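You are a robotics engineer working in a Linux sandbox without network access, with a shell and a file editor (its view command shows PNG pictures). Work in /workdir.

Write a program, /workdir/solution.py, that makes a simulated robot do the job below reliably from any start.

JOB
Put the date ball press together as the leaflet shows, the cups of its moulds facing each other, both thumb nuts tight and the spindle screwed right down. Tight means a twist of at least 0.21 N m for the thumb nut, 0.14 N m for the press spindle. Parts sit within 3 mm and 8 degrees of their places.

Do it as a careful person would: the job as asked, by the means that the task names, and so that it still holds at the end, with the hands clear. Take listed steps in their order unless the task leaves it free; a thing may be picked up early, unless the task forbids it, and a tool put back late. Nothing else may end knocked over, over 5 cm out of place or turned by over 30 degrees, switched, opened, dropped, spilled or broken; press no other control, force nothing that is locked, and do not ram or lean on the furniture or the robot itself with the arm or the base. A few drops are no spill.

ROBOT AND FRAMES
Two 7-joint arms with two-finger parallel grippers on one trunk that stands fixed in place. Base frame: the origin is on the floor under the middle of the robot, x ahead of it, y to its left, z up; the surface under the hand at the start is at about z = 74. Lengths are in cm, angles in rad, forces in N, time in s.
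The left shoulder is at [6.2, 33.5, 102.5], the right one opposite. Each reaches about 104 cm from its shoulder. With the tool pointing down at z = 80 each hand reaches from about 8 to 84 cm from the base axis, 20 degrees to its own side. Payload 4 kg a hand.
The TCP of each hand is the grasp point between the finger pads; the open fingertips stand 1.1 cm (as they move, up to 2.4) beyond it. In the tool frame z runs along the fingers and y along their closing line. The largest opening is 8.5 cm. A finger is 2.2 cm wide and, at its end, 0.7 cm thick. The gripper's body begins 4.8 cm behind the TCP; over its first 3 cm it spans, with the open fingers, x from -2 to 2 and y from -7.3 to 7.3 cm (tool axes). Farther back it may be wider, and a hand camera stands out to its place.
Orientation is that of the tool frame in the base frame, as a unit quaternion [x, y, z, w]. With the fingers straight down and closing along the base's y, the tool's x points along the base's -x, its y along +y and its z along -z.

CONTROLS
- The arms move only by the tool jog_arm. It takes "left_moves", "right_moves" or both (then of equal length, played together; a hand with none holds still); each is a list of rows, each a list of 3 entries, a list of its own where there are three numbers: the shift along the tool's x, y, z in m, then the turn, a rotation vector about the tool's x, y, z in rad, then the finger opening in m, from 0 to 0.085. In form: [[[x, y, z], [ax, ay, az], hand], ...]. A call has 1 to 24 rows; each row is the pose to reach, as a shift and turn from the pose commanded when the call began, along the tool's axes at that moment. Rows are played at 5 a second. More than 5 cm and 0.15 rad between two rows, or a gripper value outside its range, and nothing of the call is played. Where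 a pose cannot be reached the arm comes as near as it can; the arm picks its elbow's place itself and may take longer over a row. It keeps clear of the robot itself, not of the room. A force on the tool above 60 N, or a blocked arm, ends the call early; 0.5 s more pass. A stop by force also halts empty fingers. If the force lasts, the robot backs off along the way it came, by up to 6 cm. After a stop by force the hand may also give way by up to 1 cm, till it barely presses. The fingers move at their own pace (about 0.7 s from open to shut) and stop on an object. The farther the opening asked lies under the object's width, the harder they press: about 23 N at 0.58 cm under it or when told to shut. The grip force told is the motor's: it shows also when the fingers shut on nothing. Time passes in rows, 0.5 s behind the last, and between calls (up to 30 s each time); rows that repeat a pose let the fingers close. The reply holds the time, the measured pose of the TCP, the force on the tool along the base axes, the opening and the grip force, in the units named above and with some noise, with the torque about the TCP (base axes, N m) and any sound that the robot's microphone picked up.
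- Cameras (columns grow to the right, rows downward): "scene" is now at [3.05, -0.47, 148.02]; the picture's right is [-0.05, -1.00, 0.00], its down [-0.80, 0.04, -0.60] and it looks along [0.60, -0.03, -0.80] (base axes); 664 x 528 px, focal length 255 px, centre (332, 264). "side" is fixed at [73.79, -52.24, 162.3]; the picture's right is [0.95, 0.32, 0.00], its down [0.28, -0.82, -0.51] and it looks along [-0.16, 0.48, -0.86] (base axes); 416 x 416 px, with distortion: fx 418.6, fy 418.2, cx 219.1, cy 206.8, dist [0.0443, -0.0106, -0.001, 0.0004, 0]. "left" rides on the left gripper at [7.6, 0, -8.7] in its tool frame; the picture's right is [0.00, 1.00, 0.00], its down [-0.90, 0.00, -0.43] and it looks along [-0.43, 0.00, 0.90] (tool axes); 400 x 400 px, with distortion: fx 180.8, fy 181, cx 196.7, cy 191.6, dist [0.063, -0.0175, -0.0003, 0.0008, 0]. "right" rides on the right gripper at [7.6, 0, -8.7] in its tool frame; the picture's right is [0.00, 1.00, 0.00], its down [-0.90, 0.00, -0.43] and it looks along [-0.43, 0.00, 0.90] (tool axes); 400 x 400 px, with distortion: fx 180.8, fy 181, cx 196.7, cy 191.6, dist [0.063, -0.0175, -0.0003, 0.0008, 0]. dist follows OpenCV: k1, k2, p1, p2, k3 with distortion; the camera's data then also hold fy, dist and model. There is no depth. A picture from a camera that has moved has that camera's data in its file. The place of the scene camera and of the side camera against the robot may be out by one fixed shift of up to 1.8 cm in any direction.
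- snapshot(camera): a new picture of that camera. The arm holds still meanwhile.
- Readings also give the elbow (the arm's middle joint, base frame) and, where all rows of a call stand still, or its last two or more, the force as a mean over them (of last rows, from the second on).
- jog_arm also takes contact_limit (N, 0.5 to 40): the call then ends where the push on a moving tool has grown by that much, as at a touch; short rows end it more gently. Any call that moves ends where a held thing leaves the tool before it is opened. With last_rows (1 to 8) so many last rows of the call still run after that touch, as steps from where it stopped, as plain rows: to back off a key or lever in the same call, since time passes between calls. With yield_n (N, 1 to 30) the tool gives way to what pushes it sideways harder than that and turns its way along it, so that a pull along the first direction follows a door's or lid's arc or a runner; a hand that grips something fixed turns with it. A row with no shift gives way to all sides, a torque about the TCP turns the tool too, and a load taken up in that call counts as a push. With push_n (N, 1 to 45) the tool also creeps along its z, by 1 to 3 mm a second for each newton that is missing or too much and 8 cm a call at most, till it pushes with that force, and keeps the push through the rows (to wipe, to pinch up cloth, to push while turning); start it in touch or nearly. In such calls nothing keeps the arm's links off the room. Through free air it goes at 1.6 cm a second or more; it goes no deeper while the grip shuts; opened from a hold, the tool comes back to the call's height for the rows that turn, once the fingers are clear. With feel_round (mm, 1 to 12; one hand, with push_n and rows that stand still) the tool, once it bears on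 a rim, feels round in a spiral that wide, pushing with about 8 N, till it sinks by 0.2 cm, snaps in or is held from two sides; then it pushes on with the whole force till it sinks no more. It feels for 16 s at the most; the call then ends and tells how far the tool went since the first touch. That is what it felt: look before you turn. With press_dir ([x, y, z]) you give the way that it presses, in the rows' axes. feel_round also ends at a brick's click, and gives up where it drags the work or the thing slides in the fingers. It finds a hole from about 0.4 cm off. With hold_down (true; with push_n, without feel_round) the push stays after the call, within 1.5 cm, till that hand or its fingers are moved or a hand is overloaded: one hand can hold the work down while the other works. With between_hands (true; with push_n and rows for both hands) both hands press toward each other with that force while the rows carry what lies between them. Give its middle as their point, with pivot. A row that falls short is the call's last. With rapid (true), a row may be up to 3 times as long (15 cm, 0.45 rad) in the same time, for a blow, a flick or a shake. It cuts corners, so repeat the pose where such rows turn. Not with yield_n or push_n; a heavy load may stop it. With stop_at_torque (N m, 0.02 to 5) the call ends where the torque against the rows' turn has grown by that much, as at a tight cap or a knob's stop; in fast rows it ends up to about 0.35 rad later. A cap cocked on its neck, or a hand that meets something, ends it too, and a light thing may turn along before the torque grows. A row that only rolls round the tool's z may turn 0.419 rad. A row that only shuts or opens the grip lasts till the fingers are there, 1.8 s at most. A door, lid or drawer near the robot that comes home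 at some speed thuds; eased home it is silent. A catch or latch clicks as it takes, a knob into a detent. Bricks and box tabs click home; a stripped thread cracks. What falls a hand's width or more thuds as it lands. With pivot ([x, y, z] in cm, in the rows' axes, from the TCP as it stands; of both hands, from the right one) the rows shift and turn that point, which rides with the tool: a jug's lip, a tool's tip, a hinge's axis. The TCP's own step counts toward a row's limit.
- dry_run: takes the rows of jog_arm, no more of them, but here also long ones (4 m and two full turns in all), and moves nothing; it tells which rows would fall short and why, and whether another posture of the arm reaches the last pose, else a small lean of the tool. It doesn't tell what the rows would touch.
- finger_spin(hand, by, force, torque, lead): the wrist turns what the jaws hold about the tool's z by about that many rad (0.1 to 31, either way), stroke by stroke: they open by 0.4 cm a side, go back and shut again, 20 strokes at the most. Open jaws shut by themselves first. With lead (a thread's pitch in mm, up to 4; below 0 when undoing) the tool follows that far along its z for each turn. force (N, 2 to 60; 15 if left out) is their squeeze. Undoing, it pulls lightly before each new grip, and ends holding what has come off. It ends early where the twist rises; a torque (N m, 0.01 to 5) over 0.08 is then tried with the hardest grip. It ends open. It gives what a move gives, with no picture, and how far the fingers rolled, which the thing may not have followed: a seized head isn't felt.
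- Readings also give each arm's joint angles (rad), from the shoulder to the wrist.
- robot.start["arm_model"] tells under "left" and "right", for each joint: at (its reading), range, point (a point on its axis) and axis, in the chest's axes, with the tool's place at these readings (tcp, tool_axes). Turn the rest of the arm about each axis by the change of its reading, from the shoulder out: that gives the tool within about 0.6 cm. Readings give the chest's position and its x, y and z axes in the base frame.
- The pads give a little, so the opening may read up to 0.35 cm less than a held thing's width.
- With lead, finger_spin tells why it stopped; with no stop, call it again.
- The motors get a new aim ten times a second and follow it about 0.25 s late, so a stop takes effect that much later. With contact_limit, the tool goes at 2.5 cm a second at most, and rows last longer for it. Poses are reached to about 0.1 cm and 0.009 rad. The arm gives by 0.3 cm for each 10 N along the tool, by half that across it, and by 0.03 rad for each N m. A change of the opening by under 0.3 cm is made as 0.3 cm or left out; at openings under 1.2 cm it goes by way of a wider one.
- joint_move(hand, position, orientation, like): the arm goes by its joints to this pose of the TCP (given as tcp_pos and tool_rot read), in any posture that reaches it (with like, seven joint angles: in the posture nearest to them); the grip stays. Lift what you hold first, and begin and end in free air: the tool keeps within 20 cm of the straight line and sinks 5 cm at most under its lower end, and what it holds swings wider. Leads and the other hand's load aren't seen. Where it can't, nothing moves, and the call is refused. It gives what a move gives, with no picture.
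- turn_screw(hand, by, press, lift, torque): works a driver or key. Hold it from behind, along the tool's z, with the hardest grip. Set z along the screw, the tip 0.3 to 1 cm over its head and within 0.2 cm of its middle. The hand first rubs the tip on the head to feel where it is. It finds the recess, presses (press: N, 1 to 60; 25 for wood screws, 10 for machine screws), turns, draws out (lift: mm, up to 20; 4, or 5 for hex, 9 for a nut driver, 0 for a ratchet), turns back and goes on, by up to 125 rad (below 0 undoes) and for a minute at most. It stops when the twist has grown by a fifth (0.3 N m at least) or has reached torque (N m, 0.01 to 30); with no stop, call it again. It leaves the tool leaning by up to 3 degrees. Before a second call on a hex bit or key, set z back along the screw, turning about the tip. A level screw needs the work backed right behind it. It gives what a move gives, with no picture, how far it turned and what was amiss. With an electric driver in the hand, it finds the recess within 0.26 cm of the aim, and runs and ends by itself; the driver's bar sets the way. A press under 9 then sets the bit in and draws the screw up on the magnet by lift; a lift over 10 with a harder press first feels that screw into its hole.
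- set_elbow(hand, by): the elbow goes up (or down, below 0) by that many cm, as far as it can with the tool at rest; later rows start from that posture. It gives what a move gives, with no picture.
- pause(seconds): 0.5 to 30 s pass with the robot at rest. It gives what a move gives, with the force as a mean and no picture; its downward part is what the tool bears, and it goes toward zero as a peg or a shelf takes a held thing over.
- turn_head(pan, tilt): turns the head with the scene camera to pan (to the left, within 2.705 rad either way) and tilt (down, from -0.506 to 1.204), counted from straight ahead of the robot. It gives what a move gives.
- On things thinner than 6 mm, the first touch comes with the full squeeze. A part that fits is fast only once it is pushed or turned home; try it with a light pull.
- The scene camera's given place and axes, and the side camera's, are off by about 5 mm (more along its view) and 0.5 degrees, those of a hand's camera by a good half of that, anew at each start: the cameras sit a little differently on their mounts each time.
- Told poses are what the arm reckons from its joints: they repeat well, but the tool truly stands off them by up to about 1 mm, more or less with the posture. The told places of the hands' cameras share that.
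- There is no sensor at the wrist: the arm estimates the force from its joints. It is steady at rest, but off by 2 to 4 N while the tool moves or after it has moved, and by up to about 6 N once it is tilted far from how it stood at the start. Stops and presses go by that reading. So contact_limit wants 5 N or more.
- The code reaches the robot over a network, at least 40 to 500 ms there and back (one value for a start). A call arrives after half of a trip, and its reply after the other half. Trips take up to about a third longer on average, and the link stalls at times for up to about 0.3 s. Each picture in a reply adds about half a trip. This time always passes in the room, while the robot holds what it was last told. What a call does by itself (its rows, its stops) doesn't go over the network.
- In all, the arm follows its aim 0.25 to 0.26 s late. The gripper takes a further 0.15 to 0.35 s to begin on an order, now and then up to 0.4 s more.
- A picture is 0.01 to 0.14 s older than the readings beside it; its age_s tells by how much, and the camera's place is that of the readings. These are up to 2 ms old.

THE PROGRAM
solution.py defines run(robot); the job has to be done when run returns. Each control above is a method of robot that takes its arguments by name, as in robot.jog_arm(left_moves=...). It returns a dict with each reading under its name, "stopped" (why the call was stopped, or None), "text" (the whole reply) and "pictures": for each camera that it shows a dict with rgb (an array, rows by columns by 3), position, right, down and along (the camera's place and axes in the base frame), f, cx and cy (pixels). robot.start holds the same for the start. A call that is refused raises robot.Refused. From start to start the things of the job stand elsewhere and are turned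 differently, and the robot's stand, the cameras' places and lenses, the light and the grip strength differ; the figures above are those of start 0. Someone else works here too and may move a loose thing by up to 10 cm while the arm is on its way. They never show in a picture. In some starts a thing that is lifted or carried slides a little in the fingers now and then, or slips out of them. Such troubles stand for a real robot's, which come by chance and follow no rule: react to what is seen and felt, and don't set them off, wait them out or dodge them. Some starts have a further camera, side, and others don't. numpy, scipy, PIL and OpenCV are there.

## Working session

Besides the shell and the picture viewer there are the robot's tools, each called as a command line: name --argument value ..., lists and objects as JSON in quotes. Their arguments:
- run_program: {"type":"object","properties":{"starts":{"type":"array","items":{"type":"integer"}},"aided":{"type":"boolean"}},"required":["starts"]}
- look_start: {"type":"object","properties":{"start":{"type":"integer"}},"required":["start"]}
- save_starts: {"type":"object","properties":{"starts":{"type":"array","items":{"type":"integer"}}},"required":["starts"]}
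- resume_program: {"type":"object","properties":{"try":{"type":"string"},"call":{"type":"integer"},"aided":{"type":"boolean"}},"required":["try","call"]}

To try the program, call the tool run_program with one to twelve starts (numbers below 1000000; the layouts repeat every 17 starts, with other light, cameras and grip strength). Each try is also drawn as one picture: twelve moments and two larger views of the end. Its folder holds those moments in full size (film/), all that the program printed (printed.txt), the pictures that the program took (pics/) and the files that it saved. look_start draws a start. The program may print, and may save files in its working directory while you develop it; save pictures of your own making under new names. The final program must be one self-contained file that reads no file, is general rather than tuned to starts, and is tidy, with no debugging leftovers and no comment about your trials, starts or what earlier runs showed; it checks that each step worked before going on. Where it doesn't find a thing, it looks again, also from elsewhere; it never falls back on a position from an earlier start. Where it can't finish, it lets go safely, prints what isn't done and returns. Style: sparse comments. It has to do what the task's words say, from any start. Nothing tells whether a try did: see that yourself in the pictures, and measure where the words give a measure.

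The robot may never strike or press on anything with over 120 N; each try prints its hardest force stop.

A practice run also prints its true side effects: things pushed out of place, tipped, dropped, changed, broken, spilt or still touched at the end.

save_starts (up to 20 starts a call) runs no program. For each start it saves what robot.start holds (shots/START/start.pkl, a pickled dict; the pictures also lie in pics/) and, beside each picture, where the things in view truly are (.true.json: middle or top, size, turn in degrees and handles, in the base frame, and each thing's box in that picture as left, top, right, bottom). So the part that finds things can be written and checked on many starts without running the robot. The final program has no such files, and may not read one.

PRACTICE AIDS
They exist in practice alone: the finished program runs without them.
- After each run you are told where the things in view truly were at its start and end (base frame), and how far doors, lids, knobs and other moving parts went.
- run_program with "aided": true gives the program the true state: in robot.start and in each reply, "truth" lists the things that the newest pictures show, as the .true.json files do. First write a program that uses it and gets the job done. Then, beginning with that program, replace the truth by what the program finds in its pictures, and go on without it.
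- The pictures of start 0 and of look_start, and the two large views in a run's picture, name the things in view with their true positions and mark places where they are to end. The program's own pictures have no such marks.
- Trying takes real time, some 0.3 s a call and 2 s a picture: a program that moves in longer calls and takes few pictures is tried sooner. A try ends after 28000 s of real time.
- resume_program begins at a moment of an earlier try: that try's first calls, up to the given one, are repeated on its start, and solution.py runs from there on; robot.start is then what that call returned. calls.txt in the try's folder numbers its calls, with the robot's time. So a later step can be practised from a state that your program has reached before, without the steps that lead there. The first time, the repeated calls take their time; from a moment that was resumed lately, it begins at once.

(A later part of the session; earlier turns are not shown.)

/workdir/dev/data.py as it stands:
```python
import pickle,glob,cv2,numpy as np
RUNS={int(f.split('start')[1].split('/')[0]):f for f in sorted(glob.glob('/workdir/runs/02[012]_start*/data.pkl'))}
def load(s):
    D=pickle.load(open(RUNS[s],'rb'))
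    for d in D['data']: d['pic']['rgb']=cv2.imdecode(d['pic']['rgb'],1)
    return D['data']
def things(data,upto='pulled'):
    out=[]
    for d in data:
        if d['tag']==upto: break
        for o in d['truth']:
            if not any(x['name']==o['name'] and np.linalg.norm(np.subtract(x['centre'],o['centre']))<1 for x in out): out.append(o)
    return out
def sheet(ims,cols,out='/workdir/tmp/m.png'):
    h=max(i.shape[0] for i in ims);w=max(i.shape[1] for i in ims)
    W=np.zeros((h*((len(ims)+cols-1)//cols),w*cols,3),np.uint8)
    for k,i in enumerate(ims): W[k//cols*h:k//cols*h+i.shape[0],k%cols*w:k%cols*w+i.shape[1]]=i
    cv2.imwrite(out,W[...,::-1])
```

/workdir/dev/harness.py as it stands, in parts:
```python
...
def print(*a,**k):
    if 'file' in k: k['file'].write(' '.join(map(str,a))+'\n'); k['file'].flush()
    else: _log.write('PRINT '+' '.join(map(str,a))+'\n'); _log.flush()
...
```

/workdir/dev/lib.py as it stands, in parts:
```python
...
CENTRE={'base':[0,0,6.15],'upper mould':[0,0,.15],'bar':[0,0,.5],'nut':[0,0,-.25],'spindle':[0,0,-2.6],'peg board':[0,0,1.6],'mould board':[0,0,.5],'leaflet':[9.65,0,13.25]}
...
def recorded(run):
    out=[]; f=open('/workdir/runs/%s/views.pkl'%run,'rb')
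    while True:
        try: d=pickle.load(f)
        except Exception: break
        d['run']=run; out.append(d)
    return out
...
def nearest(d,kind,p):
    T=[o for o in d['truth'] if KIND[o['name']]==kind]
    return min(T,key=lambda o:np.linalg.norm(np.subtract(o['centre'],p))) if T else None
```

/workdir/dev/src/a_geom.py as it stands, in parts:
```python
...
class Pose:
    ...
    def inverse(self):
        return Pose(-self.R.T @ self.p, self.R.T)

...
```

```bash
cd /workdir; cat dev/harness.py; cat dev/lib.py; cat dev/ed.py; cat dev/show.sh; cat dev/t11.py; ls runs | tail -20; du -sh runs; df -h . | tail -1
```

```text
# ================================================================ dev harness
import pickle as _pickle, time as _time
np.set_printoptions(precision=2, suppress=True, linewidth=200)
_KIND={'press base':'base','lower mould':'lower mould','upper mould':'upper mould','bridge bar':'bar','coil spring':'spring','thumb nut':'nut','press spindle':'spindle','peg board':'peg board','mould board':'mould board','leaflet':'leaflet'}
_CENTRE={'base':[0,0,6.15],'upper mould':[0,0,.15],'bar':[0,0,.5],'nut':[0,0,-.25],'spindle':[0,0,-2.6],'peg board':[0,0,1.6],'mould board':[0,0,.5],'leaflet':[9.65,0,13.25]}
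_S=dict(truth=[],calls=0,t=0.0,job=None,views=0,t0=_time.time())
_log=open('log.txt','w'); _vf=open('views.pkl','wb')
def _say(*a): print('%4d %6.1f'%(_S['calls'],_S['t']),*a,file=_log,flush=True)
def _err(kind,pose):
    c=pose(_CENTRE.get(kind,[0,0,0])); T=[o for o in _S['truth'] if _KIND.get(o['name'])==kind]
    if not T: return '%s %s t%.0f'%(kind,c,np.degrees(pose.tilt))
    o=min(T,key=lambda o:np.linalg.norm(c-o['centre'])); out='%s %s err %s t%.0f/%d'%(kind,c,c-o['centre'],np.degrees(pose.tilt),o['tilt'])
    if kind in PLATES+('base',): out+=' dyaw %.1f'%((np.degrees(pose.yaw)-o['yaw']+90)%180-90)
    return out
def _wrap(owner,name,after,before=None):
    get=(lambda:owner[name]) if isinstance(owner,dict) else (lambda:getattr(owner,name)); f=get()
    def g(*a,**k):
        if before: before(*a,**k)
        r=f(*a,**k)
        if after: after(r,*a,**k)
        return r
    owner.__setitem__(name,g) if isinstance(owner,dict) else setattr(owner,name,g)
def _called(r,link,control,**k):
    _S['calls']+=1; _S['t']=r.get('time',_S['t'])
    if r.get('truth'): _S['truth']=r['truth']
    s=k.get('hand') or ('left' if 'left_moves' in k else 'right')
    if control=='finger_spin' or 'feel_round' in k or r.get('stopped'):
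        extra=[l for l in r['text'].split('\n') if 'since the first' in l or 'rolled' in l]
        _say('   ',control,s,'feel' if 'feel_round' in k else '',np.array(r.get(s+'_tcp_pos',0)),'F',r.get(s+'_ft_force'),'gap',r.get(s+'_finger_gap'),extra,(r.get('stopped') or '').split(';')[0][-60:])
    for l in r['text'].split('\n'):
        if any(w in l for w in('sound','thud','crack','click','heard')): _say('    SOUND',l)
    if control=='joint_move': _say('    joint_move',s,np.array(k['position']))
_wrap(Link,'__call__',_called)
def _looked(v,arm):
    _S['views']+=1; J=_S['job']
    p=dict(arm.link.readings['pictures'][arm.side]); p['rgb']=cv2.imencode('.png',np.asarray(p['rgb']))[1]
    _pickle.dump(dict(call=_S['calls'],side=arm.side,pic=p,tool=(v.tool.p,v.tool.R),gap=arm.gap,mount=(arm.camera.mount.p,arm.camera.mount.R),truth=_S['truth'],done=J.done,
        load=arm.load and (arm.load.kind,arm.hold.p,arm.hold.R),things=[(t.kind,t.pose.p,t.pose.R,t.upset) for t in arm.scene.things]),_vf); _vf.flush()
_wrap(Arm,'look',_looked)
_settle=settle
def settle(*a,**k):
    r=_settle(*a,**k); _S['q']=r[0][0] if r else 0; return r
_wrap(Arm,'measure_hold',lambda r,arm,v:_say('  hold q%.2f'%_S['q'],arm.hold.p,'pitch %.1f'%np.degrees(angle(arm.hold.axis,-UP)),_err(arm.load.kind,arm.carried)))
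_wrap(Arm,'take',lambda r,arm,thing,grip:_say('  took gap',arm.gap,'force',arm.reading('gripper_force'),arm.hold.p,'pitch %.1f'%np.degrees(angle(arm.hold.axis,-UP))))
_wrap(Scene,'take_stock',lambda r,sc,v:_say('stock',' '.join('%s(%.0f,%.0f)'%(t.kind[:3],*t.pose.p[:2]) for t in sc.things)))
_wrap(Scene,'search',lambda r,sc,thing,views,region,count=1,floor=0:len(views)<4 and _say('  search',[('%.2f'%q,_err(thing.kind,p)) for q,p in r[:1]]))
_wrap(Job,'examine',lambda r,j,t:_say(' examine',r and r.side,_err(t.kind,t.pose)))
_wrap(Job,'look_again',lambda r,j,a,t:_say(' again q%.2f'%_S['q'],_err(t.kind,t.pose)))
_wrap(Job,'calibrate',lambda r,j:_say('calibrated',_err('base',j.press.pose)))
_wrap(Job,'way_in',lambda r,j,a,p,rise:_say(' way_in yaw %.0f lean %.0f short %.1f'%(np.degrees(r[0].yaw)+180,np.degrees(angle(r[0].axis,-UP)),r[1])))
_wrap(Job,'push_home',lambda r,j,a,tool:_say(' pushed',r,a.pose.p-tool.p),lambda j,a,tool:_say(' push_home',_err('base',j.press.pose),'off',a.pose.p-tool.p))
_wrap(Job,'height_on_press',lambda r,j,part,place:_say(' height',r if r is None else round(r,2),'q%.2f'%_S['q'],_err(part.kind,part.pose)))
_wrap(Job,'set_down',None,lambda j,a:_say(' set_down'))
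_wrap(Job,'add',None,lambda j,part,place:_say('ADD',part.kind,place.p,'cpu %.0f real %.0f'%(_time.process_time(),_time.time()-_S['t0'])))
_wrap(Job,'__init__',lambda r,j,robot:_S.update(job=j))
_wrap(globals(),'choose_grasp',lambda g,arm,t:_say(' grasp',arm.side,'cost %.2f'%g.cost,'direct' if g.direct else 'RELAY','w',g.grip.width,'open %.1f'%g.opening,'lean %.0f yaw %.0f'%(np.degrees(angle(g.tool.axis,-UP)),np.degrees(g.tool.yaw)+180),'room',np.array(arm.scene.room(moved(hand_solids(round(g.opening,1)),g.tool),t))))
_init=Trouble.__init__
def _trouble(self,*a): _init(self,*a); _say('TROUBLE',*a,'(q%.2f)'%_S.get('q',0))
Trouble.__init__=_trouble
import traceback as _tb, os as _os
def print(*a,**k):
    if 'file' in k: k['file'].write(' '.join(map(str,a))+'\n'); k['file'].flush()
    else: _log.write('PRINT '+' '.join(map(str,a))+'\n'); _log.flush()
def _dump(j):
    th=lambda t:(t.kind,t.pose.p,t.pose.R,t.upset)
    _pickle.dump(dict(calls=_S['calls'],readings={k:v for k,v in j.link.readings.items() if k!='pictures'},things=[th(t) for t in j.scene.things],done=j.done,active=j.arms.index(j.active),
        arms=[dict(mount=(a.camera.mount.p,a.camera.mount.R),opening=a.opening,load=a.load and th(a.load),hold=a.hold and (a.hold.p,a.hold.R),held_gap=a.held_gap) for a in j.arms]),open('state_%d.pkl'%_S['calls'],'wb'))
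_wrap(Job,'add',None,lambda j,*a:_dump(j)); _wrap(Job,'mount',None,lambda j,*a:(_dump(j),_say(' mount')))
_run=run
def run(robot):
    if 'arm_model' not in robot.start or robot.start.get('time',0)>0:
        st=_pickle.load(open(open('/workdir/dev/resume.txt').read().strip(),'rb')); _S['calls']=st['calls']
        robot.start={**st['readings'],**robot.start}
        def mk(t):
            o=Thing(t[0],Pose(t[1],t[2])); o.upset=t[3]; return o
        def restore(r,j,robot):
            j.scene.things=[mk(t) for t in st['things']]; j.done=st['done']; j.active=j.arms[st['active']]
            for a,d in zip(j.arms,st['arms']):
                a.camera.mount=Pose(*d['mount']); a.opening=d['opening']; a.held_gap=d['held_gap']; a.load=d['load'] and mk(d['load']); a.hold=d['hold'] and Pose(*d['hold'])
            for kind,x,z in STEPS[:j.done]: j.press.shape=Shape().add(j.press.shape,Pose()).add(SHAPES[kind],level(x,0,THREADS[kind][2] if kind in THREADS else z))
        _wrap(Job,'__init__',restore); Job.get_ready=lambda j:None
    try: _run(robot)
    except Exception: _log.write(_tb.format_exc()); _log.flush(); __builtins__['print']('CRASH') if isinstance(__builtins__,dict) else __builtins__.print('CRASH')
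    _say('END done',_S['job'].done,'cpu %.0f real %.0f'%(_time.process_time(),_time.time()-_S['t0']))
import glob,sys,time
exec(''.join(open(f).read() for f in sorted(glob.glob('/workdir/dev/src/[a-g]_*.py'))))
from data import *
np.set_printoptions(precision=2,suppress=True,linewidth=160)
KIND={'press base':'base','lower mould':'lower mould','upper mould':'upper mould','bridge bar':'bar','coil spring':'spring','thumb nut':'nut','press spindle':'spindle','peg board':'peg board','mould board':'mould board','leaflet':'leaflet'}
CENTRE={'base':[0,0,6.15],'upper mould':[0,0,.15],'bar':[0,0,.5],'nut':[0,0,-.25],'spindle':[0,0,-2.6],'peg board':[0,0,1.6],'mould board':[0,0,.5],'leaflet':[9.65,0,13.25]}
def centre(kind,pose): return pose(CENTRE.get(kind,[0,0,0]))
def flat_pose(o):
    k=KIND[o['name']]; yaw=rad(o['yaw'])
    if k in('peg board','mould board','leaflet'): yaw=(yaw+np.pi)%np.pi-np.pi/2
    P=level(0,0,0,yaw); P.p=np.array(o['centre'])-P(CENTRE.get(k,[0,0,0])); return P
def views_of(data):
    cams={'left':Camera(),'right':Camera()}
    for d in data:
        s=d['side']; r=d['read']
        d['view']=View(d['pic'],cams[s],Pose(r[s+'_tcp_pos'],Rotation.from_quat(r[s+'_tool_rot']).as_matrix()),r[s+'_finger_gap'])
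    return cams
def draw(view,items,cover=NOTHING,at=None,r=60,size=400,text=''):
    if at is None: c=(view.size-1)/2; r=200
    else: c=view.project(np.array(at,float))
    k=size/(2*r); M=np.float32([[k,0,size/2-k*c[0]],[0,k,size/2-k*c[1]]])
    im=cv2.warpAffine(view.rgb,M,(size,size),flags=cv2.INTER_CUBIC)
    for shape,pose in items:
        _,uv,n,w=view.outline(shape,pose,cover)
        for p,ww in zip(uv,w):
            q=M@np.r_[p,1]; cv2.circle(im,(int(round(q[0])),int(round(q[1]))),1,(255,0,0) if ww>.45 else (0,0,255),-1)
    cv2.putText(im,text,(3,13),0,.45,(255,255,0),1); return im
import pickle
def recorded(run):
    out=[]; f=open('/workdir/runs/%s/views.pkl'%run,'rb')
    while True:
        try: d=pickle.load(f)
        except Exception: break
        d['run']=run; out.append(d)
    return out
def view_of(d):
    p=dict(d['pic']); p['rgb']=cv2.imdecode(p['rgb'],1); c=Camera(); c.mount=Pose(*d['mount']); return View(p,c,Pose(*d['tool']),d['gap'])
def scene_of(d):
    sc=Scene(); sc.things=[Thing(k,Pose(p,R)) for k,p,R,u in d['things']]
    for t,x in zip(sc.things,d['things']): t.upset=x[3]
    if sc.all('base'):
        P=sc.all('base')[0]
        for kind,x,z in STEPS[:d['done']]: P.shape=Shape().add(P.shape,Pose()).add(SHAPES[kind],level(x,0,THREADS[kind][2] if kind in THREADS else z))
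    return sc
def nearest(d,kind,p):
    T=[o for o in d['truth'] if KIND[o['name']]==kind]
    return min(T,key=lambda o:np.linalg.norm(np.subtract(o['centre'],p))) if T else None
A,B,C,D,E,F,G=[f'/workdir/dev/src/{n}.py' for n in('a_geom','b_shapes','c_vision','d_scene','e_arm','f_grasp','g_job')]
def sub(f,a,b,n=1):
    s=open(f).read(); assert s.count(a)>=1,(f,a); assert n==0 or s.count(a)==1,('many',f,a); open(f,'w').write(s.replace(a,b))
def between(f,a,b,new):
    s=open(f).read(); i=s.index(a); j=s.index(b,i) if b else len(s); open(f,'w').write(s[:i]+new+s[j:])
#!/bin/bash
# show.sh run_folder [from_call] [to_call]
awk -v a=${2:-0} -v b=${3:-99999} '$1+0>0{c=$1} c>=a&&c<=b' /workdir/runs/$1/log.txt | grep -v -E "joint_move (left|right) \[|  search|^PRINT" | sed -E 's/ +/ /g; s/\[ /[/g; s/ \]/]/g; s/hand\): the force on the tool changed by as much as was asked/touch/' | cut -c1-${W:-170}
from lib import *
def held_spring(D=1.6,w=.11,h=1.09):
    s=Shape(0.3).cylinder(0,-h+.1,h-.1,1.45,GREY,top=0,side=0,bottom=0)
    s.line([0,0,-h],[0,0,h],0.5,radius=D/2+w)
    t=steps(0,2*np.pi,.25)
    for z in(-h,h):
        P=np.c_[D/2*np.cos(t),D/2*np.sin(t),np.full(len(t),z)]
        for r in(-w,w): s._edge(P,np.roll(P,-1,0)-np.roll(P,1,0),1.0,radius=r)
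    return s
kind=sys.argv[1]; ims=[]; rng=np.random.default_rng(0); R=[]
shape=held_spring() if kind=='spring' else SHAPES[kind]
for run in sys.argv[2:]:
    for d in recorded(run):
        if d['load'] and d['load'][0]==kind:
            v=view_of(d); o=nearest(d,kind,v.tool.p); c=v.tool.inverse(o['centre'])
            pitch=np.degrees(angle(d['load'][2][:,2],-UP))
            if kind=='spring': pitch=70 if c[0]>.3 else 0
            elif pitch>20: pitch=31
            else: pitch=0
            R0=pointing_down(0,rad(pitch)).T; true=Pose(c-R0@CENTRE.get(kind,[0,0,0]),R0); out=''
            eye=v.tool.inverse(v.eye.p); ray=unit((true.p-eye)*[1,0,1]); across=np.cross(Y,ray)
            for off,dp in((0,0),(.3,6),(-.3,-6)):
                h=Pose(true.p+off*across,tipped(dp)@true.R)
                guesses=[v.tool@Pose(h.p,tipped(p)@h.R) for p in(-20,-10,0,10,20)]
                axes=v.tool.R@np.c_[across,Y,ray]
                shifts=steps(-.7,.7,.07)[:,None]*axes[:,0]
                q,P=settle(shape,guesses,shifts,[v],NOTHING,trust([.5,.05,.002,.002,.1,.002],axes))[0]
                H=v.tool.inverse@P; e=(H.p-true.p)@across; dp=np.degrees(true.step_to(H)[4]); out+=' | q%.2f %+.2f y%+.2f %+3.0f'%(q,e,H.p[1]-true.p[1],dp); R.append((e,dp))
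            print(run[-2:],d['call'],pitch,out)
            ims.append(draw(v,[(shape,P)],at=o['centre'],r=30,size=200))
print(np.mean(R,0),np.std(R,0)); sheet(ims[:32],8)
021_start35
021_start36
021_start37
021_start39
021_start40
021_start41
021_start44
021_start45
021_start47
021_start48
021_start50
022_start34
022_start36
022_start37
022_start39
022_start48
022_start50
023_start34
023_start37
023_start50
802M	runs
/dev/vda        252G  2.3G   79G   3% /
```

```bash
cd /workdir; for r in runs/023_start34 runs/023_start37 runs/023_start50; do echo == $r; dev/show.sh $r | cut -c1-170 | tail -75; done | head -230
```

```text
== runs/023_start34
== runs/023_start37
== runs/023_start50awk: fatal: cannot open file `/workdir/runs/runs/023_start34/log.txt' for reading: No such file or directory
awk: fatal: cannot open file `/workdir/runs/runs/023_start37/log.txt' for reading: No such file or directory
awk: fatal: cannot open file `/workdir/runs/runs/023_start50/log.txt' for reading: No such file or directory
```

```bash
cd /workdir; W=150 dev/show.sh 023_start37 | tail -120
```

```text
 160 297.2 took gap 1.85 force 34.9 [0.46 -0. 2.15] pitch 70.1
 162 302.2 mount
 163 302.2 hold q0.77 [0.06 -0. 2.59] pitch 66.1 spring [68.09 -42.19 93.61] err [0.19 -0.59 -0.29] t86/90
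 163 302.2 way_in yaw 281 lean 66 short 0.4
 168 310.9 hold q0.87 [-0.14 -0. 2.87] pitch 70.1 spring [44.41 2.98 89.44] err [-0.09 0.38 -0.96] t4/4
 172 315.4 hold q0.87 [0.02 -0. 2.71] pitch 70.1 spring [36.58 1.47 89.65] err [-0.12 0.37 -0.75] t4/4
 174 317.0 hold q0.86 [-0.34 -0. 3.07] pitch 66.1 spring [40.56 2.41 87.7] err [-0.14 0.61 -1.2] t0/4
 177 320.8 push_home base [47.96 -0.63 80.15] err [0.06 -0.13 0.05] t0/0 dyaw -0.0 off [-0.03 0.02 8.76]
 178 323.8 jog_arm right [41.08 -0.75 87.9] F [-6.5, 2.4, 0.5] gap 1.82 [] touch
 179 330.4 jog_arm right feel [40.93 -0.31 85.29] F [-8.0, 0.5, -0.6] gap 1.82 ['the right tool went since the first touch: [-0.12, 0.43, -2.61]'] ht 
 180 331.6 jog_arm right [40.94 -0.32 85.29] F [-7.9, 0.9, -0.2] gap 1.82 [] touch
 181 339.3 jog_arm right feel [40.83 -0.03 79.89] F [-7.2, 0.8, 1.1] gap 1.82 ['the right tool went since the first touch: [-0.13, 0.27, -5.35]'] ht h
 181 339.3 pushed True [-0.25 0.68 -1.27]
 190 352.1 height -0.08 q0.71 spring [40.59 1.91 79.11] err [0.19 -0.09 -0.09] t0/0
 190 352.1 ADD spring [-7.8 0. 5.2] cpu 42 real 313
 197 362.6 examine right spring [74.25 -20.75 74.88] err [0.15 -0.05 -0.03] t90/90
 197 362.6 grasp right cost 4.31 direct w 1.8 open 3.4 lean 20 yaw 360 room [0.49 3.]
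 200 368.0 again q0.55 spring [74.03 -20.65 74.88] err [-0.07 0.05 -0.03] t90/90
 205 377.4 took gap 1.85 force 35.2 [0.49 0. 2.14] pitch 70.0
 207 382.3 mount
 208 382.3 hold q0.86 [0.05 0. 2.58] pitch 62.0 spring [74.59 -20.64 93.59] err [0.49 0.06 -0.31] t82/91
 208 382.3 way_in yaw 301 lean 62 short 0.0
 210 386.4 hold q0.97 [-0.59 -0. 3.06] pitch 70.0 spring [58.78 -1.01 88.99] err [-0.22 0.29 -1.41] t8/172
 214 390.9 hold q0.90 [-0.47 -0. 3.3] pitch 70.0 spring [51.73 -4.92 88.93] err [-0.37 0.58 -1.37] t8/172
 216 392.4 hold q0.90 [-0.59 0. 3.54] pitch 66.0 spring [55.07 -2.73 87.29] err [-0.43 0.67 -1.61] t4/172
 219 396.5 push_home base [48. -0.6 80.15] err [0.1 -0.1 0.05] t0/0 dyaw 0.1 off [0.01 -0.06 9.04]
 220 400.0 jog_arm right [56.9 -5.71 87.97] F [-6.4, -1.4, -1.8] gap 1.82 [] touch
 221 407.7 jog_arm right feel [57.25 -5.91 85.4] F [-6.6, -0.3, -1.2] gap 1.82 ['the right tool went since the first touch: [0.36, -0.25, -2.61]'] ht 
 222 409.1 jog_arm right [57.25 -5.93 85.4] F [-7.3, -0.2, -1.2] gap 1.82 [] touch
 223 415.7 jog_arm right feel [57.2 -6.21 79.96] F [-7.5, 0.5, -0.5] gap 1.82 ['the right tool went since the first touch: [-0.08, -0.23, -5.4]'] ht h
 223 415.7 pushed True [0.28 -0.53 -1.22]
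 233 429.2 height -0.76 q0.26 spring [55.33 -3.18 78.42] err [-0.77 1.22 -0.78] t0/180
 233 429.2 ADD upper mould [0. 0. 7.5] cpu 45 real 391
 238 437.8 examine left upper mould [59.63 25.95 76.25] err [0.03 -0.05 0.05] t0/0 dyaw 0.3
 238 437.8 grasp left cost 0.00 direct w 5.0 open 6.6 lean 0 yaw 92 room [1. 3.]
 241 443.5 again q0.96 upper mould [59.68 25.96 76.23] err [0.08 -0.04 0.03] t0/0 dyaw 0.3
 247 454.6 took gap 5.02 force 34.5 [-0.02 0. 1.6] pitch 0.1
 249 459.5 mount
 250 459.5 hold q0.89 [-0.03 -0.04 1.63] pitch 0.1 upper mould [59.79 25.91 94.23] err [0.09 0.01 -0.07] t0/0 dyaw 0.3
 250 459.5 way_in yaw 161 lean 0 short 0.0
 252 462.9 hold q0.86 [0. -0.06 1.99] pitch 0.8 upper mould [45.05 -9.07 89.42] err [0.05 0.03 0.12] t1/0 dyaw -0.2
 256 468.1 hold q0.93 [-0.02 -0.06 2.11] pitch 0.1 upper mould [50.88 7.92 89.37] err [-0.02 0.02 -0.03] t0/0 dyaw -0.4
 258 469.9 hold q0.95 [-0.03 -0.07 2.1] pitch 0.2 upper mould [48. -0.64 87.82] err [-0. 0.06 -0.08] t0/0 dyaw -0.4
 261 473.7 push_home base [47.92 -0.57 80.13] err [0.02 -0.07 0.03] t0/0 dyaw -0.1 off [-0.04 0.03 6.69]
 263 482.6 jog_arm left [47.87 -0.59 83.56] F [0.2, 0.6, -1.0] gap 5.02 [] touch
 263 482.6 pushed True [-0.05 0.05 -0.02]
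 270 491.4 height -0.04 q0.83 upper mould [47.91 -0.54 81.57] err [0.01 0.06 -0.03] t1/0 dyaw -0.2
 270 491.4 ADD bar [0. 0. 10.4] cpu 47 real 451
 274 497.6 examine left bar [73.84 34.33 75.98] err [0.04 0.03 0.18] t4/7 dyaw 0.0
 274 497.6 grasp left cost 0.09 direct w 3.0 open 4.6 lean 4 yaw 60 room [0.54 3.]
 277 502.3 TROUBLE the bar is no longer where it was (q0.03)
 277 502.3 ADD bar [0. 0. 10.4] cpu 48 real 459
 286 512.6 examine left bar [83.35 35.11 75.12] err [0.15 0.01 0.02] t0/0 dyaw 0.5
 286 512.6 grasp left cost 2.59 direct w 3.0 open 4.6 lean 13 yaw 65 room [0.47 3.]
 289 517.6 again q0.82 bar [83.3 35.16 75.12] err [0.1 0.06 0.02] t1/0 dyaw 0.4
 294 527.2 took gap 3.04 force 35.1 [0.01 0. 2.44] pitch 12.3
 296 530.6 mount
 297 530.6 hold q0.73 [-0.03 -0.04 2.41] pitch 12.2 bar [83.34 35.18 76.63] err [0.04 0.08 0.03] t4/0 dyaw 0.2
 297 530.6 way_in yaw 340 lean 12 short 0.0
 299 534.6 hold q0.57 [0.03 -0.01 2.47] pitch 11.8 bar [51.01 7.93 89.7] err [0.11 -0.07 0.] t0/4 dyaw -0.5
 301 537.0 hold q0.58 [-0.03 0.01 2.45] pitch 11.6 bar [44.91 -8.86 89.51] err [0.11 -0.06 0.01] t1/4 dyaw 0.1
 303 538.8 hold q0.63 [0.09 0.01 2.42] pitch 13.8 bar [47.87 -0.35 88.14] err [0.07 0.05 0.04] t2/4 dyaw 0.2
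 306 542.7 push_home base [47.9 -0.54 80.12] err [0. -0.04 0.02] t0/0 dyaw -0.1 off [0.07 0.05 3.26]
 307 547.1 jog_arm left [47.49 -0.38 86.85] F [0.2, 0.2, -2.0] gap 3.04 [] touch
 307 547.1 pushed True [0.05 0. 0.1]
 314 556.5 height 0.19 q0.57 bar [47.98 -0.57 85.05] err [-0.02 -0.07 0.15] t1/0 dyaw -0.1
 314 556.5 ADD nut [7.8 0. 12.95] cpu 51 real 515
 319 565.9 examine right nut [56.28 -25.59 75.65] err [0.08 0.01 -0.05] t0/0
 319 565.9 grasp right cost 0.00 direct w 2.8 open 4.4 lean 0 yaw 341 room [0.59 3.]
 322 571.0 again q0.81 nut [56.32 -25.61 75.65] err [0.12 -0.01 -0.05] t0/0
 327 580.5 took gap 2.77 force 35.3 [0.02 0. 1.85] pitch 0.2
 329 585.4 mount
 330 585.4 hold q0.82 [-0.15 -0. 2.05] pitch 1.4 nut [56.55 -25.65 93.54] err [0.25 -0.05 -0.36] t1/1
 330 585.4 way_in yaw 341 lean 1 short 0.0
 332 588.8 hold q0.83 [-0. 0. 1.85] pitch 2.1 nut [41.78 5.96 89.38] err [0.08 -0.04 -0.12] t3/1
 334 590.6 hold q0.83 [-0.18 0.02 2.04] pitch 1.5 nut [39.15 -1.73 89.32] err [0.25 -0.13 -0.28] t3/2
 336 592.1 hold q0.86 [-0.19 0.03 2.03] pitch 1.8 nut [40.59 2.11 87.83] err [0.29 -0.09 -0.27] t3/1
 337 593.7 push_home base [48.01 -0.59 80.15] err [0.11 -0.09 0.05] t0/0 dyaw -0.1 off [0.03 -0.01 1.22]
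 338 596.3 jog_arm right [40.47 1.99 88.72] F [0.9, 0.8, 1.2] gap 2.77 [] touch
 339 604.9 jog_arm right feel [40.45 2.01 88.61] F [0.1, 0.2, 0.0] gap 2.67 ['the right tool went since the first touch: [-0.04, 0.03, -0.08]'] ht han
 339 604.9 pushed True [0.05 -0. -0.36]
 346 613.8 height -0.08 q0.80 nut [40.54 1.9 86.62] err [0.04 -0.1 -0.08] t2/0
 355 696.0 finger_spin right [40.55 1.98 88.39] F [-1.3, 0.4, -1.2] gap 3.99 ['fingers rolled: 17.977'] 
 356 755.3 finger_spin right [40.48 1.99 88.26] F [-0.1, 0.5, 0.0] gap 3.93 ['fingers rolled: 12.566'] 
 357 808.6 finger_spin right [40.51 1.97 88.23] F [-0.2, -0.9, -1.6] gap 3.93 ['fingers rolled: 7.47'] the twist at the wrist rose to the torque asked
 358 820.3 finger_spin right [40.49 1.98 88.24] F [-1.5, 0.6, -1.4] gap 3.93 ['fingers rolled: 0.017'] the twist at the wrist rose to the torque asked
 365 829.7 height 0.01 q0.76 nut [40.54 1.91 85.91] err [0.04 -0.09 0.01] t2/0
 365 829.7 ADD nut [-7.8 0. 12.95] cpu 55 real 945
 369 835.9 examine right nut [63.28 -14.77 75.32] err [0.08 -0.07 0.02] t58/54
 369 835.9 grasp right cost 1.57 direct w 2.8 open 4.4 lean 23 yaw 276 room [0.42 1.31]
 372 842.7 again q0.71 nut [63.28 -14.84 75.31] err [0.08 -0.14 0.01] t58/54
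 378 853.3 took gap 2.77 force 34.4 [-0.09 0. 1.83] pitch 35.0
 380 858.2 mount
 381 858.2 hold q0.82 [-0.23 0.09 2.04] pitch 30.0 nut [63.33 -15.01 94.15] err [0.13 -0.31 -0.15] t53/53
 381 858.2 way_in yaw 281 lean 30 short 0.0
 383 861.0 hold q0.82 [-0.46 0.09 2.22] pitch 46.0 nut [59.33 -2.74 89.08] err [0.13 -0.24 -0.62] t16/2
 387 865.5 hold q0.77 [-0.29 0.11 2.01] pitch 45.0 nut [51.4 -4.13 89.35] err [0.1 -0.23 -0.35] t15/2
 389 867.1 hold q0.85 [-0.19 0.09 1.81] pitch 43.5 nut [55.42 -3.35 88.02] err [0.12 -0.25 -0.08] t14/2
 392 871.3 push_home base [47.93 -0.59 80.16] err [0.03 -0.09 0.06] t0/0 dyaw -0.1 off [0.01 -0.04 1.18]
 393 873.5 jog_arm right [55.5 -4.27 88.66] F [-5.5, 3.0, -1.3] gap 2.64 [] touch
 394 882.2 jog_arm right feel [55.49 -4.45 88.17] F [-3.5, 2.5, -1.1] gap 2.61 ['the right tool went since the first touch: [0.0, -0.21, -0.49]'] ht h
 394 882.2 pushed True [0.07 -0.21 -0.24]
 397 886.5 TROUBLE the right camera cannot be brought there (q0.76)
 397 886.5 ADD nut [-7.8 0. 12.95] cpu 58 real 1023
 397 886.5 TROUBLE the right camera cannot be brought there (q0.76)
 397 886.5 ADD nut [-7.8 0. 12.95] cpu 58 real 1023
 397 886.5 TROUBLE the right camera cannot be brought there (q0.76)
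 397 886.5 ADD nut [-7.8 0. 12.95] cpu 58 real 1023
 397 886.5 TROUBLE the right camera cannot be brought there (q0.76)
 397 886.5 ADD nut [-7.8 0. 12.95] cpu 58 real 1023
 397 886.5 TROUBLE the right camera cannot be brought there (q0.76)
 397 886.5 ADD nut [-7.8 0. 12.95] cpu 58 real 1023
 397 886.5 TROUBLE the right camera cannot be brought there (q0.76)
 397 886.5 ADD nut [-7.8 0. 12.95] cpu 58 real 1023
 397 886.5 TROUBLE the right camera cannot be brought there (q0.76)
 397 886.5 ADD nut [-7.8 0. 12.95] cpu 58 real 1023
 397 886.5 TROUBLE the right camera cannot be brought there (q0.76)
 397 886.5 ADD nut [-7.8 0. 12.95] cpu 58 real 1023
 397 886.5 TROUBLE the right camera cannot be brought there (q0.76)
 398 890.1 END done 6 cpu 58 real 1025
```

```bash
cd /workdir/dev; cat > t12.py <<'E'
from lib import *
for run in sys.argv[1:]:
    last=None
    for d in recorded(run):
        if d['load']:
            k=d['load'][0]; T=Pose(*d['tool']); o=nearest(d,k,T.p)
            if o is None: continue
            c=T.inverse(o['centre']); e=Pose(d['load'][1],d['load'][2])(CENTRE.get(k,[0,0,0]))
            if last!=k: print(); print(run[-2:],d['call'],k,end=' ')
            print('(%.2f %.2f g%.0f t%d)'%(c[0],c[2],np.degrees(np.arctan2(-T.R[2,0],-T.R[2,2])),o['tilt']),end=' '); last=k
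        else: last=None
E
python3 t12.py $(ls ../runs | grep -E "^02[23]")
```

```text
34 112 lower mould (-0.02 1.76 g-2 t4) (0.04 1.70 g-6 t0) 
36 112 lower mould (0.14 1.65 g-4 t5) (0.08 1.68 g-6 t2) 
37 121 lower mould (0.03 1.54 g-12 t0) 
37 128 lower mould (0.00 1.48 g0 t12) 
37 146 lower mould (0.03 1.61 g-6 t0) (0.02 1.65 g-6 t0) 
39 109 lower mould (-0.04 1.84 g-6 t0) (-0.04 1.88 g-6 t0) 
48 113 lower mould (-0.02 2.43 g-6 t0) 
50 111 lower mould (-0.06 1.59 g-3 t9) (-0.09 1.50 g-5 t1) 
34 114 lower mould (0.13 1.60 g-2 t4) (0.12 1.73 g-6 t1) (0.06 1.62 g-6 t1) (0.10 1.63 g-5 t1) 
34 157 spring (0.13 1.88 g0 t0) (0.10 1.93 g-4 t4) (0.12 1.85 g-4 t4) (0.15 1.86 g-4 t4) 
34 195 spring (0.15 1.97 g0 t0) (0.14 1.98 g-16 t16) (0.15 1.89 g-16 t16) (0.19 1.91 g-16 t16) 
34 233 upper mould (-0.07 1.51 g0 t0) (-0.00 1.51 g0 t0) (0.01 1.46 g0 t0) (0.02 1.51 g-0 t0) 
34 265 bar (-0.11 1.56 g1 t0) (-0.09 1.60 g0 t1) (-0.09 1.64 g1 t1) (-0.05 1.61 g0 t2) 
34 298 nut (-0.08 2.10 g-0 t0) (-0.05 2.11 g-2 t2) (-0.02 2.13 g-2 t2) (-0.04 2.08 g-2 t2) 
34 344 nut (0.01 2.07 g0 t0) (-0.05 2.03 g1 t1) (-0.02 2.00 g1 t1) (-0.04 2.08 g1 t1) 
34 378 nut (0.01 2.01 g0 t1) (-0.09 1.97 g-1 t1) (-0.02 2.05 g-1 t0) (0.00 2.03 g-1 t1) 
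34 411 nut (0.12 2.09 g1 t0) (0.15 2.10 g1 t1) (0.10 2.12 g2 t1) (0.11 2.14 g2 t0) 
34 430 nut (0.11 2.08 g0 t0) (0.17 2.07 g-1 t1) (0.12 2.10 g-1 t1) (0.09 2.07 g-1 t1) 
34 463 nut (0.05 2.15 g0 t0) (0.12 2.08 g1 t1) (0.05 2.12 g1 t1) (0.09 2.00 g1 t1) 
34 482 nut (0.09 2.01 g0 t1) (0.08 1.95 g-1 t0) (0.06 1.99 g-1 t0) (0.06 2.01 g-0 t1) 
34 513 nut (0.11 2.06 g1 t0) (0.12 2.12 g-1 t2) (0.14 2.10 g-2 t2) (0.04 2.07 g-2 t2) 
37 109 lower mould (0.01 1.64 g-2 t4) (-0.07 1.58 g-6 t0) (-0.03 1.61 g-6 t1) (0.01 1.58 g-6 t1) 
37 163 spring (0.54 2.10 g20 t90) (0.58 2.13 g-66 t4) (0.55 2.05 g-66 t4) (0.50 2.00 g-66 t4) 
37 208 spring (0.41 2.12 g20 t91) (0.49 2.07 g-62 t172) (0.41 2.04 g-62 t172) (0.46 2.07 g-62 t172) 
37 250 upper mould (-0.02 1.41 g-0 t0) (-0.03 1.96 g0 t0) (0.00 1.93 g0 t0) (-0.01 1.87 g0 t0) 
37 297 bar (-0.04 1.92 g13 t0) (0.05 1.95 g12 t4) (-0.02 1.94 g12 t4) (0.03 1.97 g12 t4) 
37 330 nut (0.10 1.94 g-0 t1) (0.10 1.98 g-1 t1) (0.11 2.01 g-2 t2) (0.12 2.01 g-1 t1) 
37 381 nut (-0.11 2.00 g23 t53) (-0.11 1.98 g-30 t2) (-0.09 2.00 g-30 t2) (-0.10 2.06 g-30 t2) 
50 107 lower mould (-0.09 1.51 g-3 t9) (-0.04 1.53 g-6 t0) (-0.10 1.55 g-6 t0) (-0.04 1.57 g-6 t0) 
50 145 spring (0.49 2.11 g20 t90) (0.53 2.22 g-62 t172) (0.48 2.17 g-62 t172) (0.50 2.20 g-62 t172) 
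50 168 spring (0.61 2.19 g-0 t105) 
50 201 spring (0.21 1.94 g-0 t180) (0.18 1.90 g-8 t172) (0.18 1.88 g-8 t172) (0.12 1.87 g-8 t172) 
```

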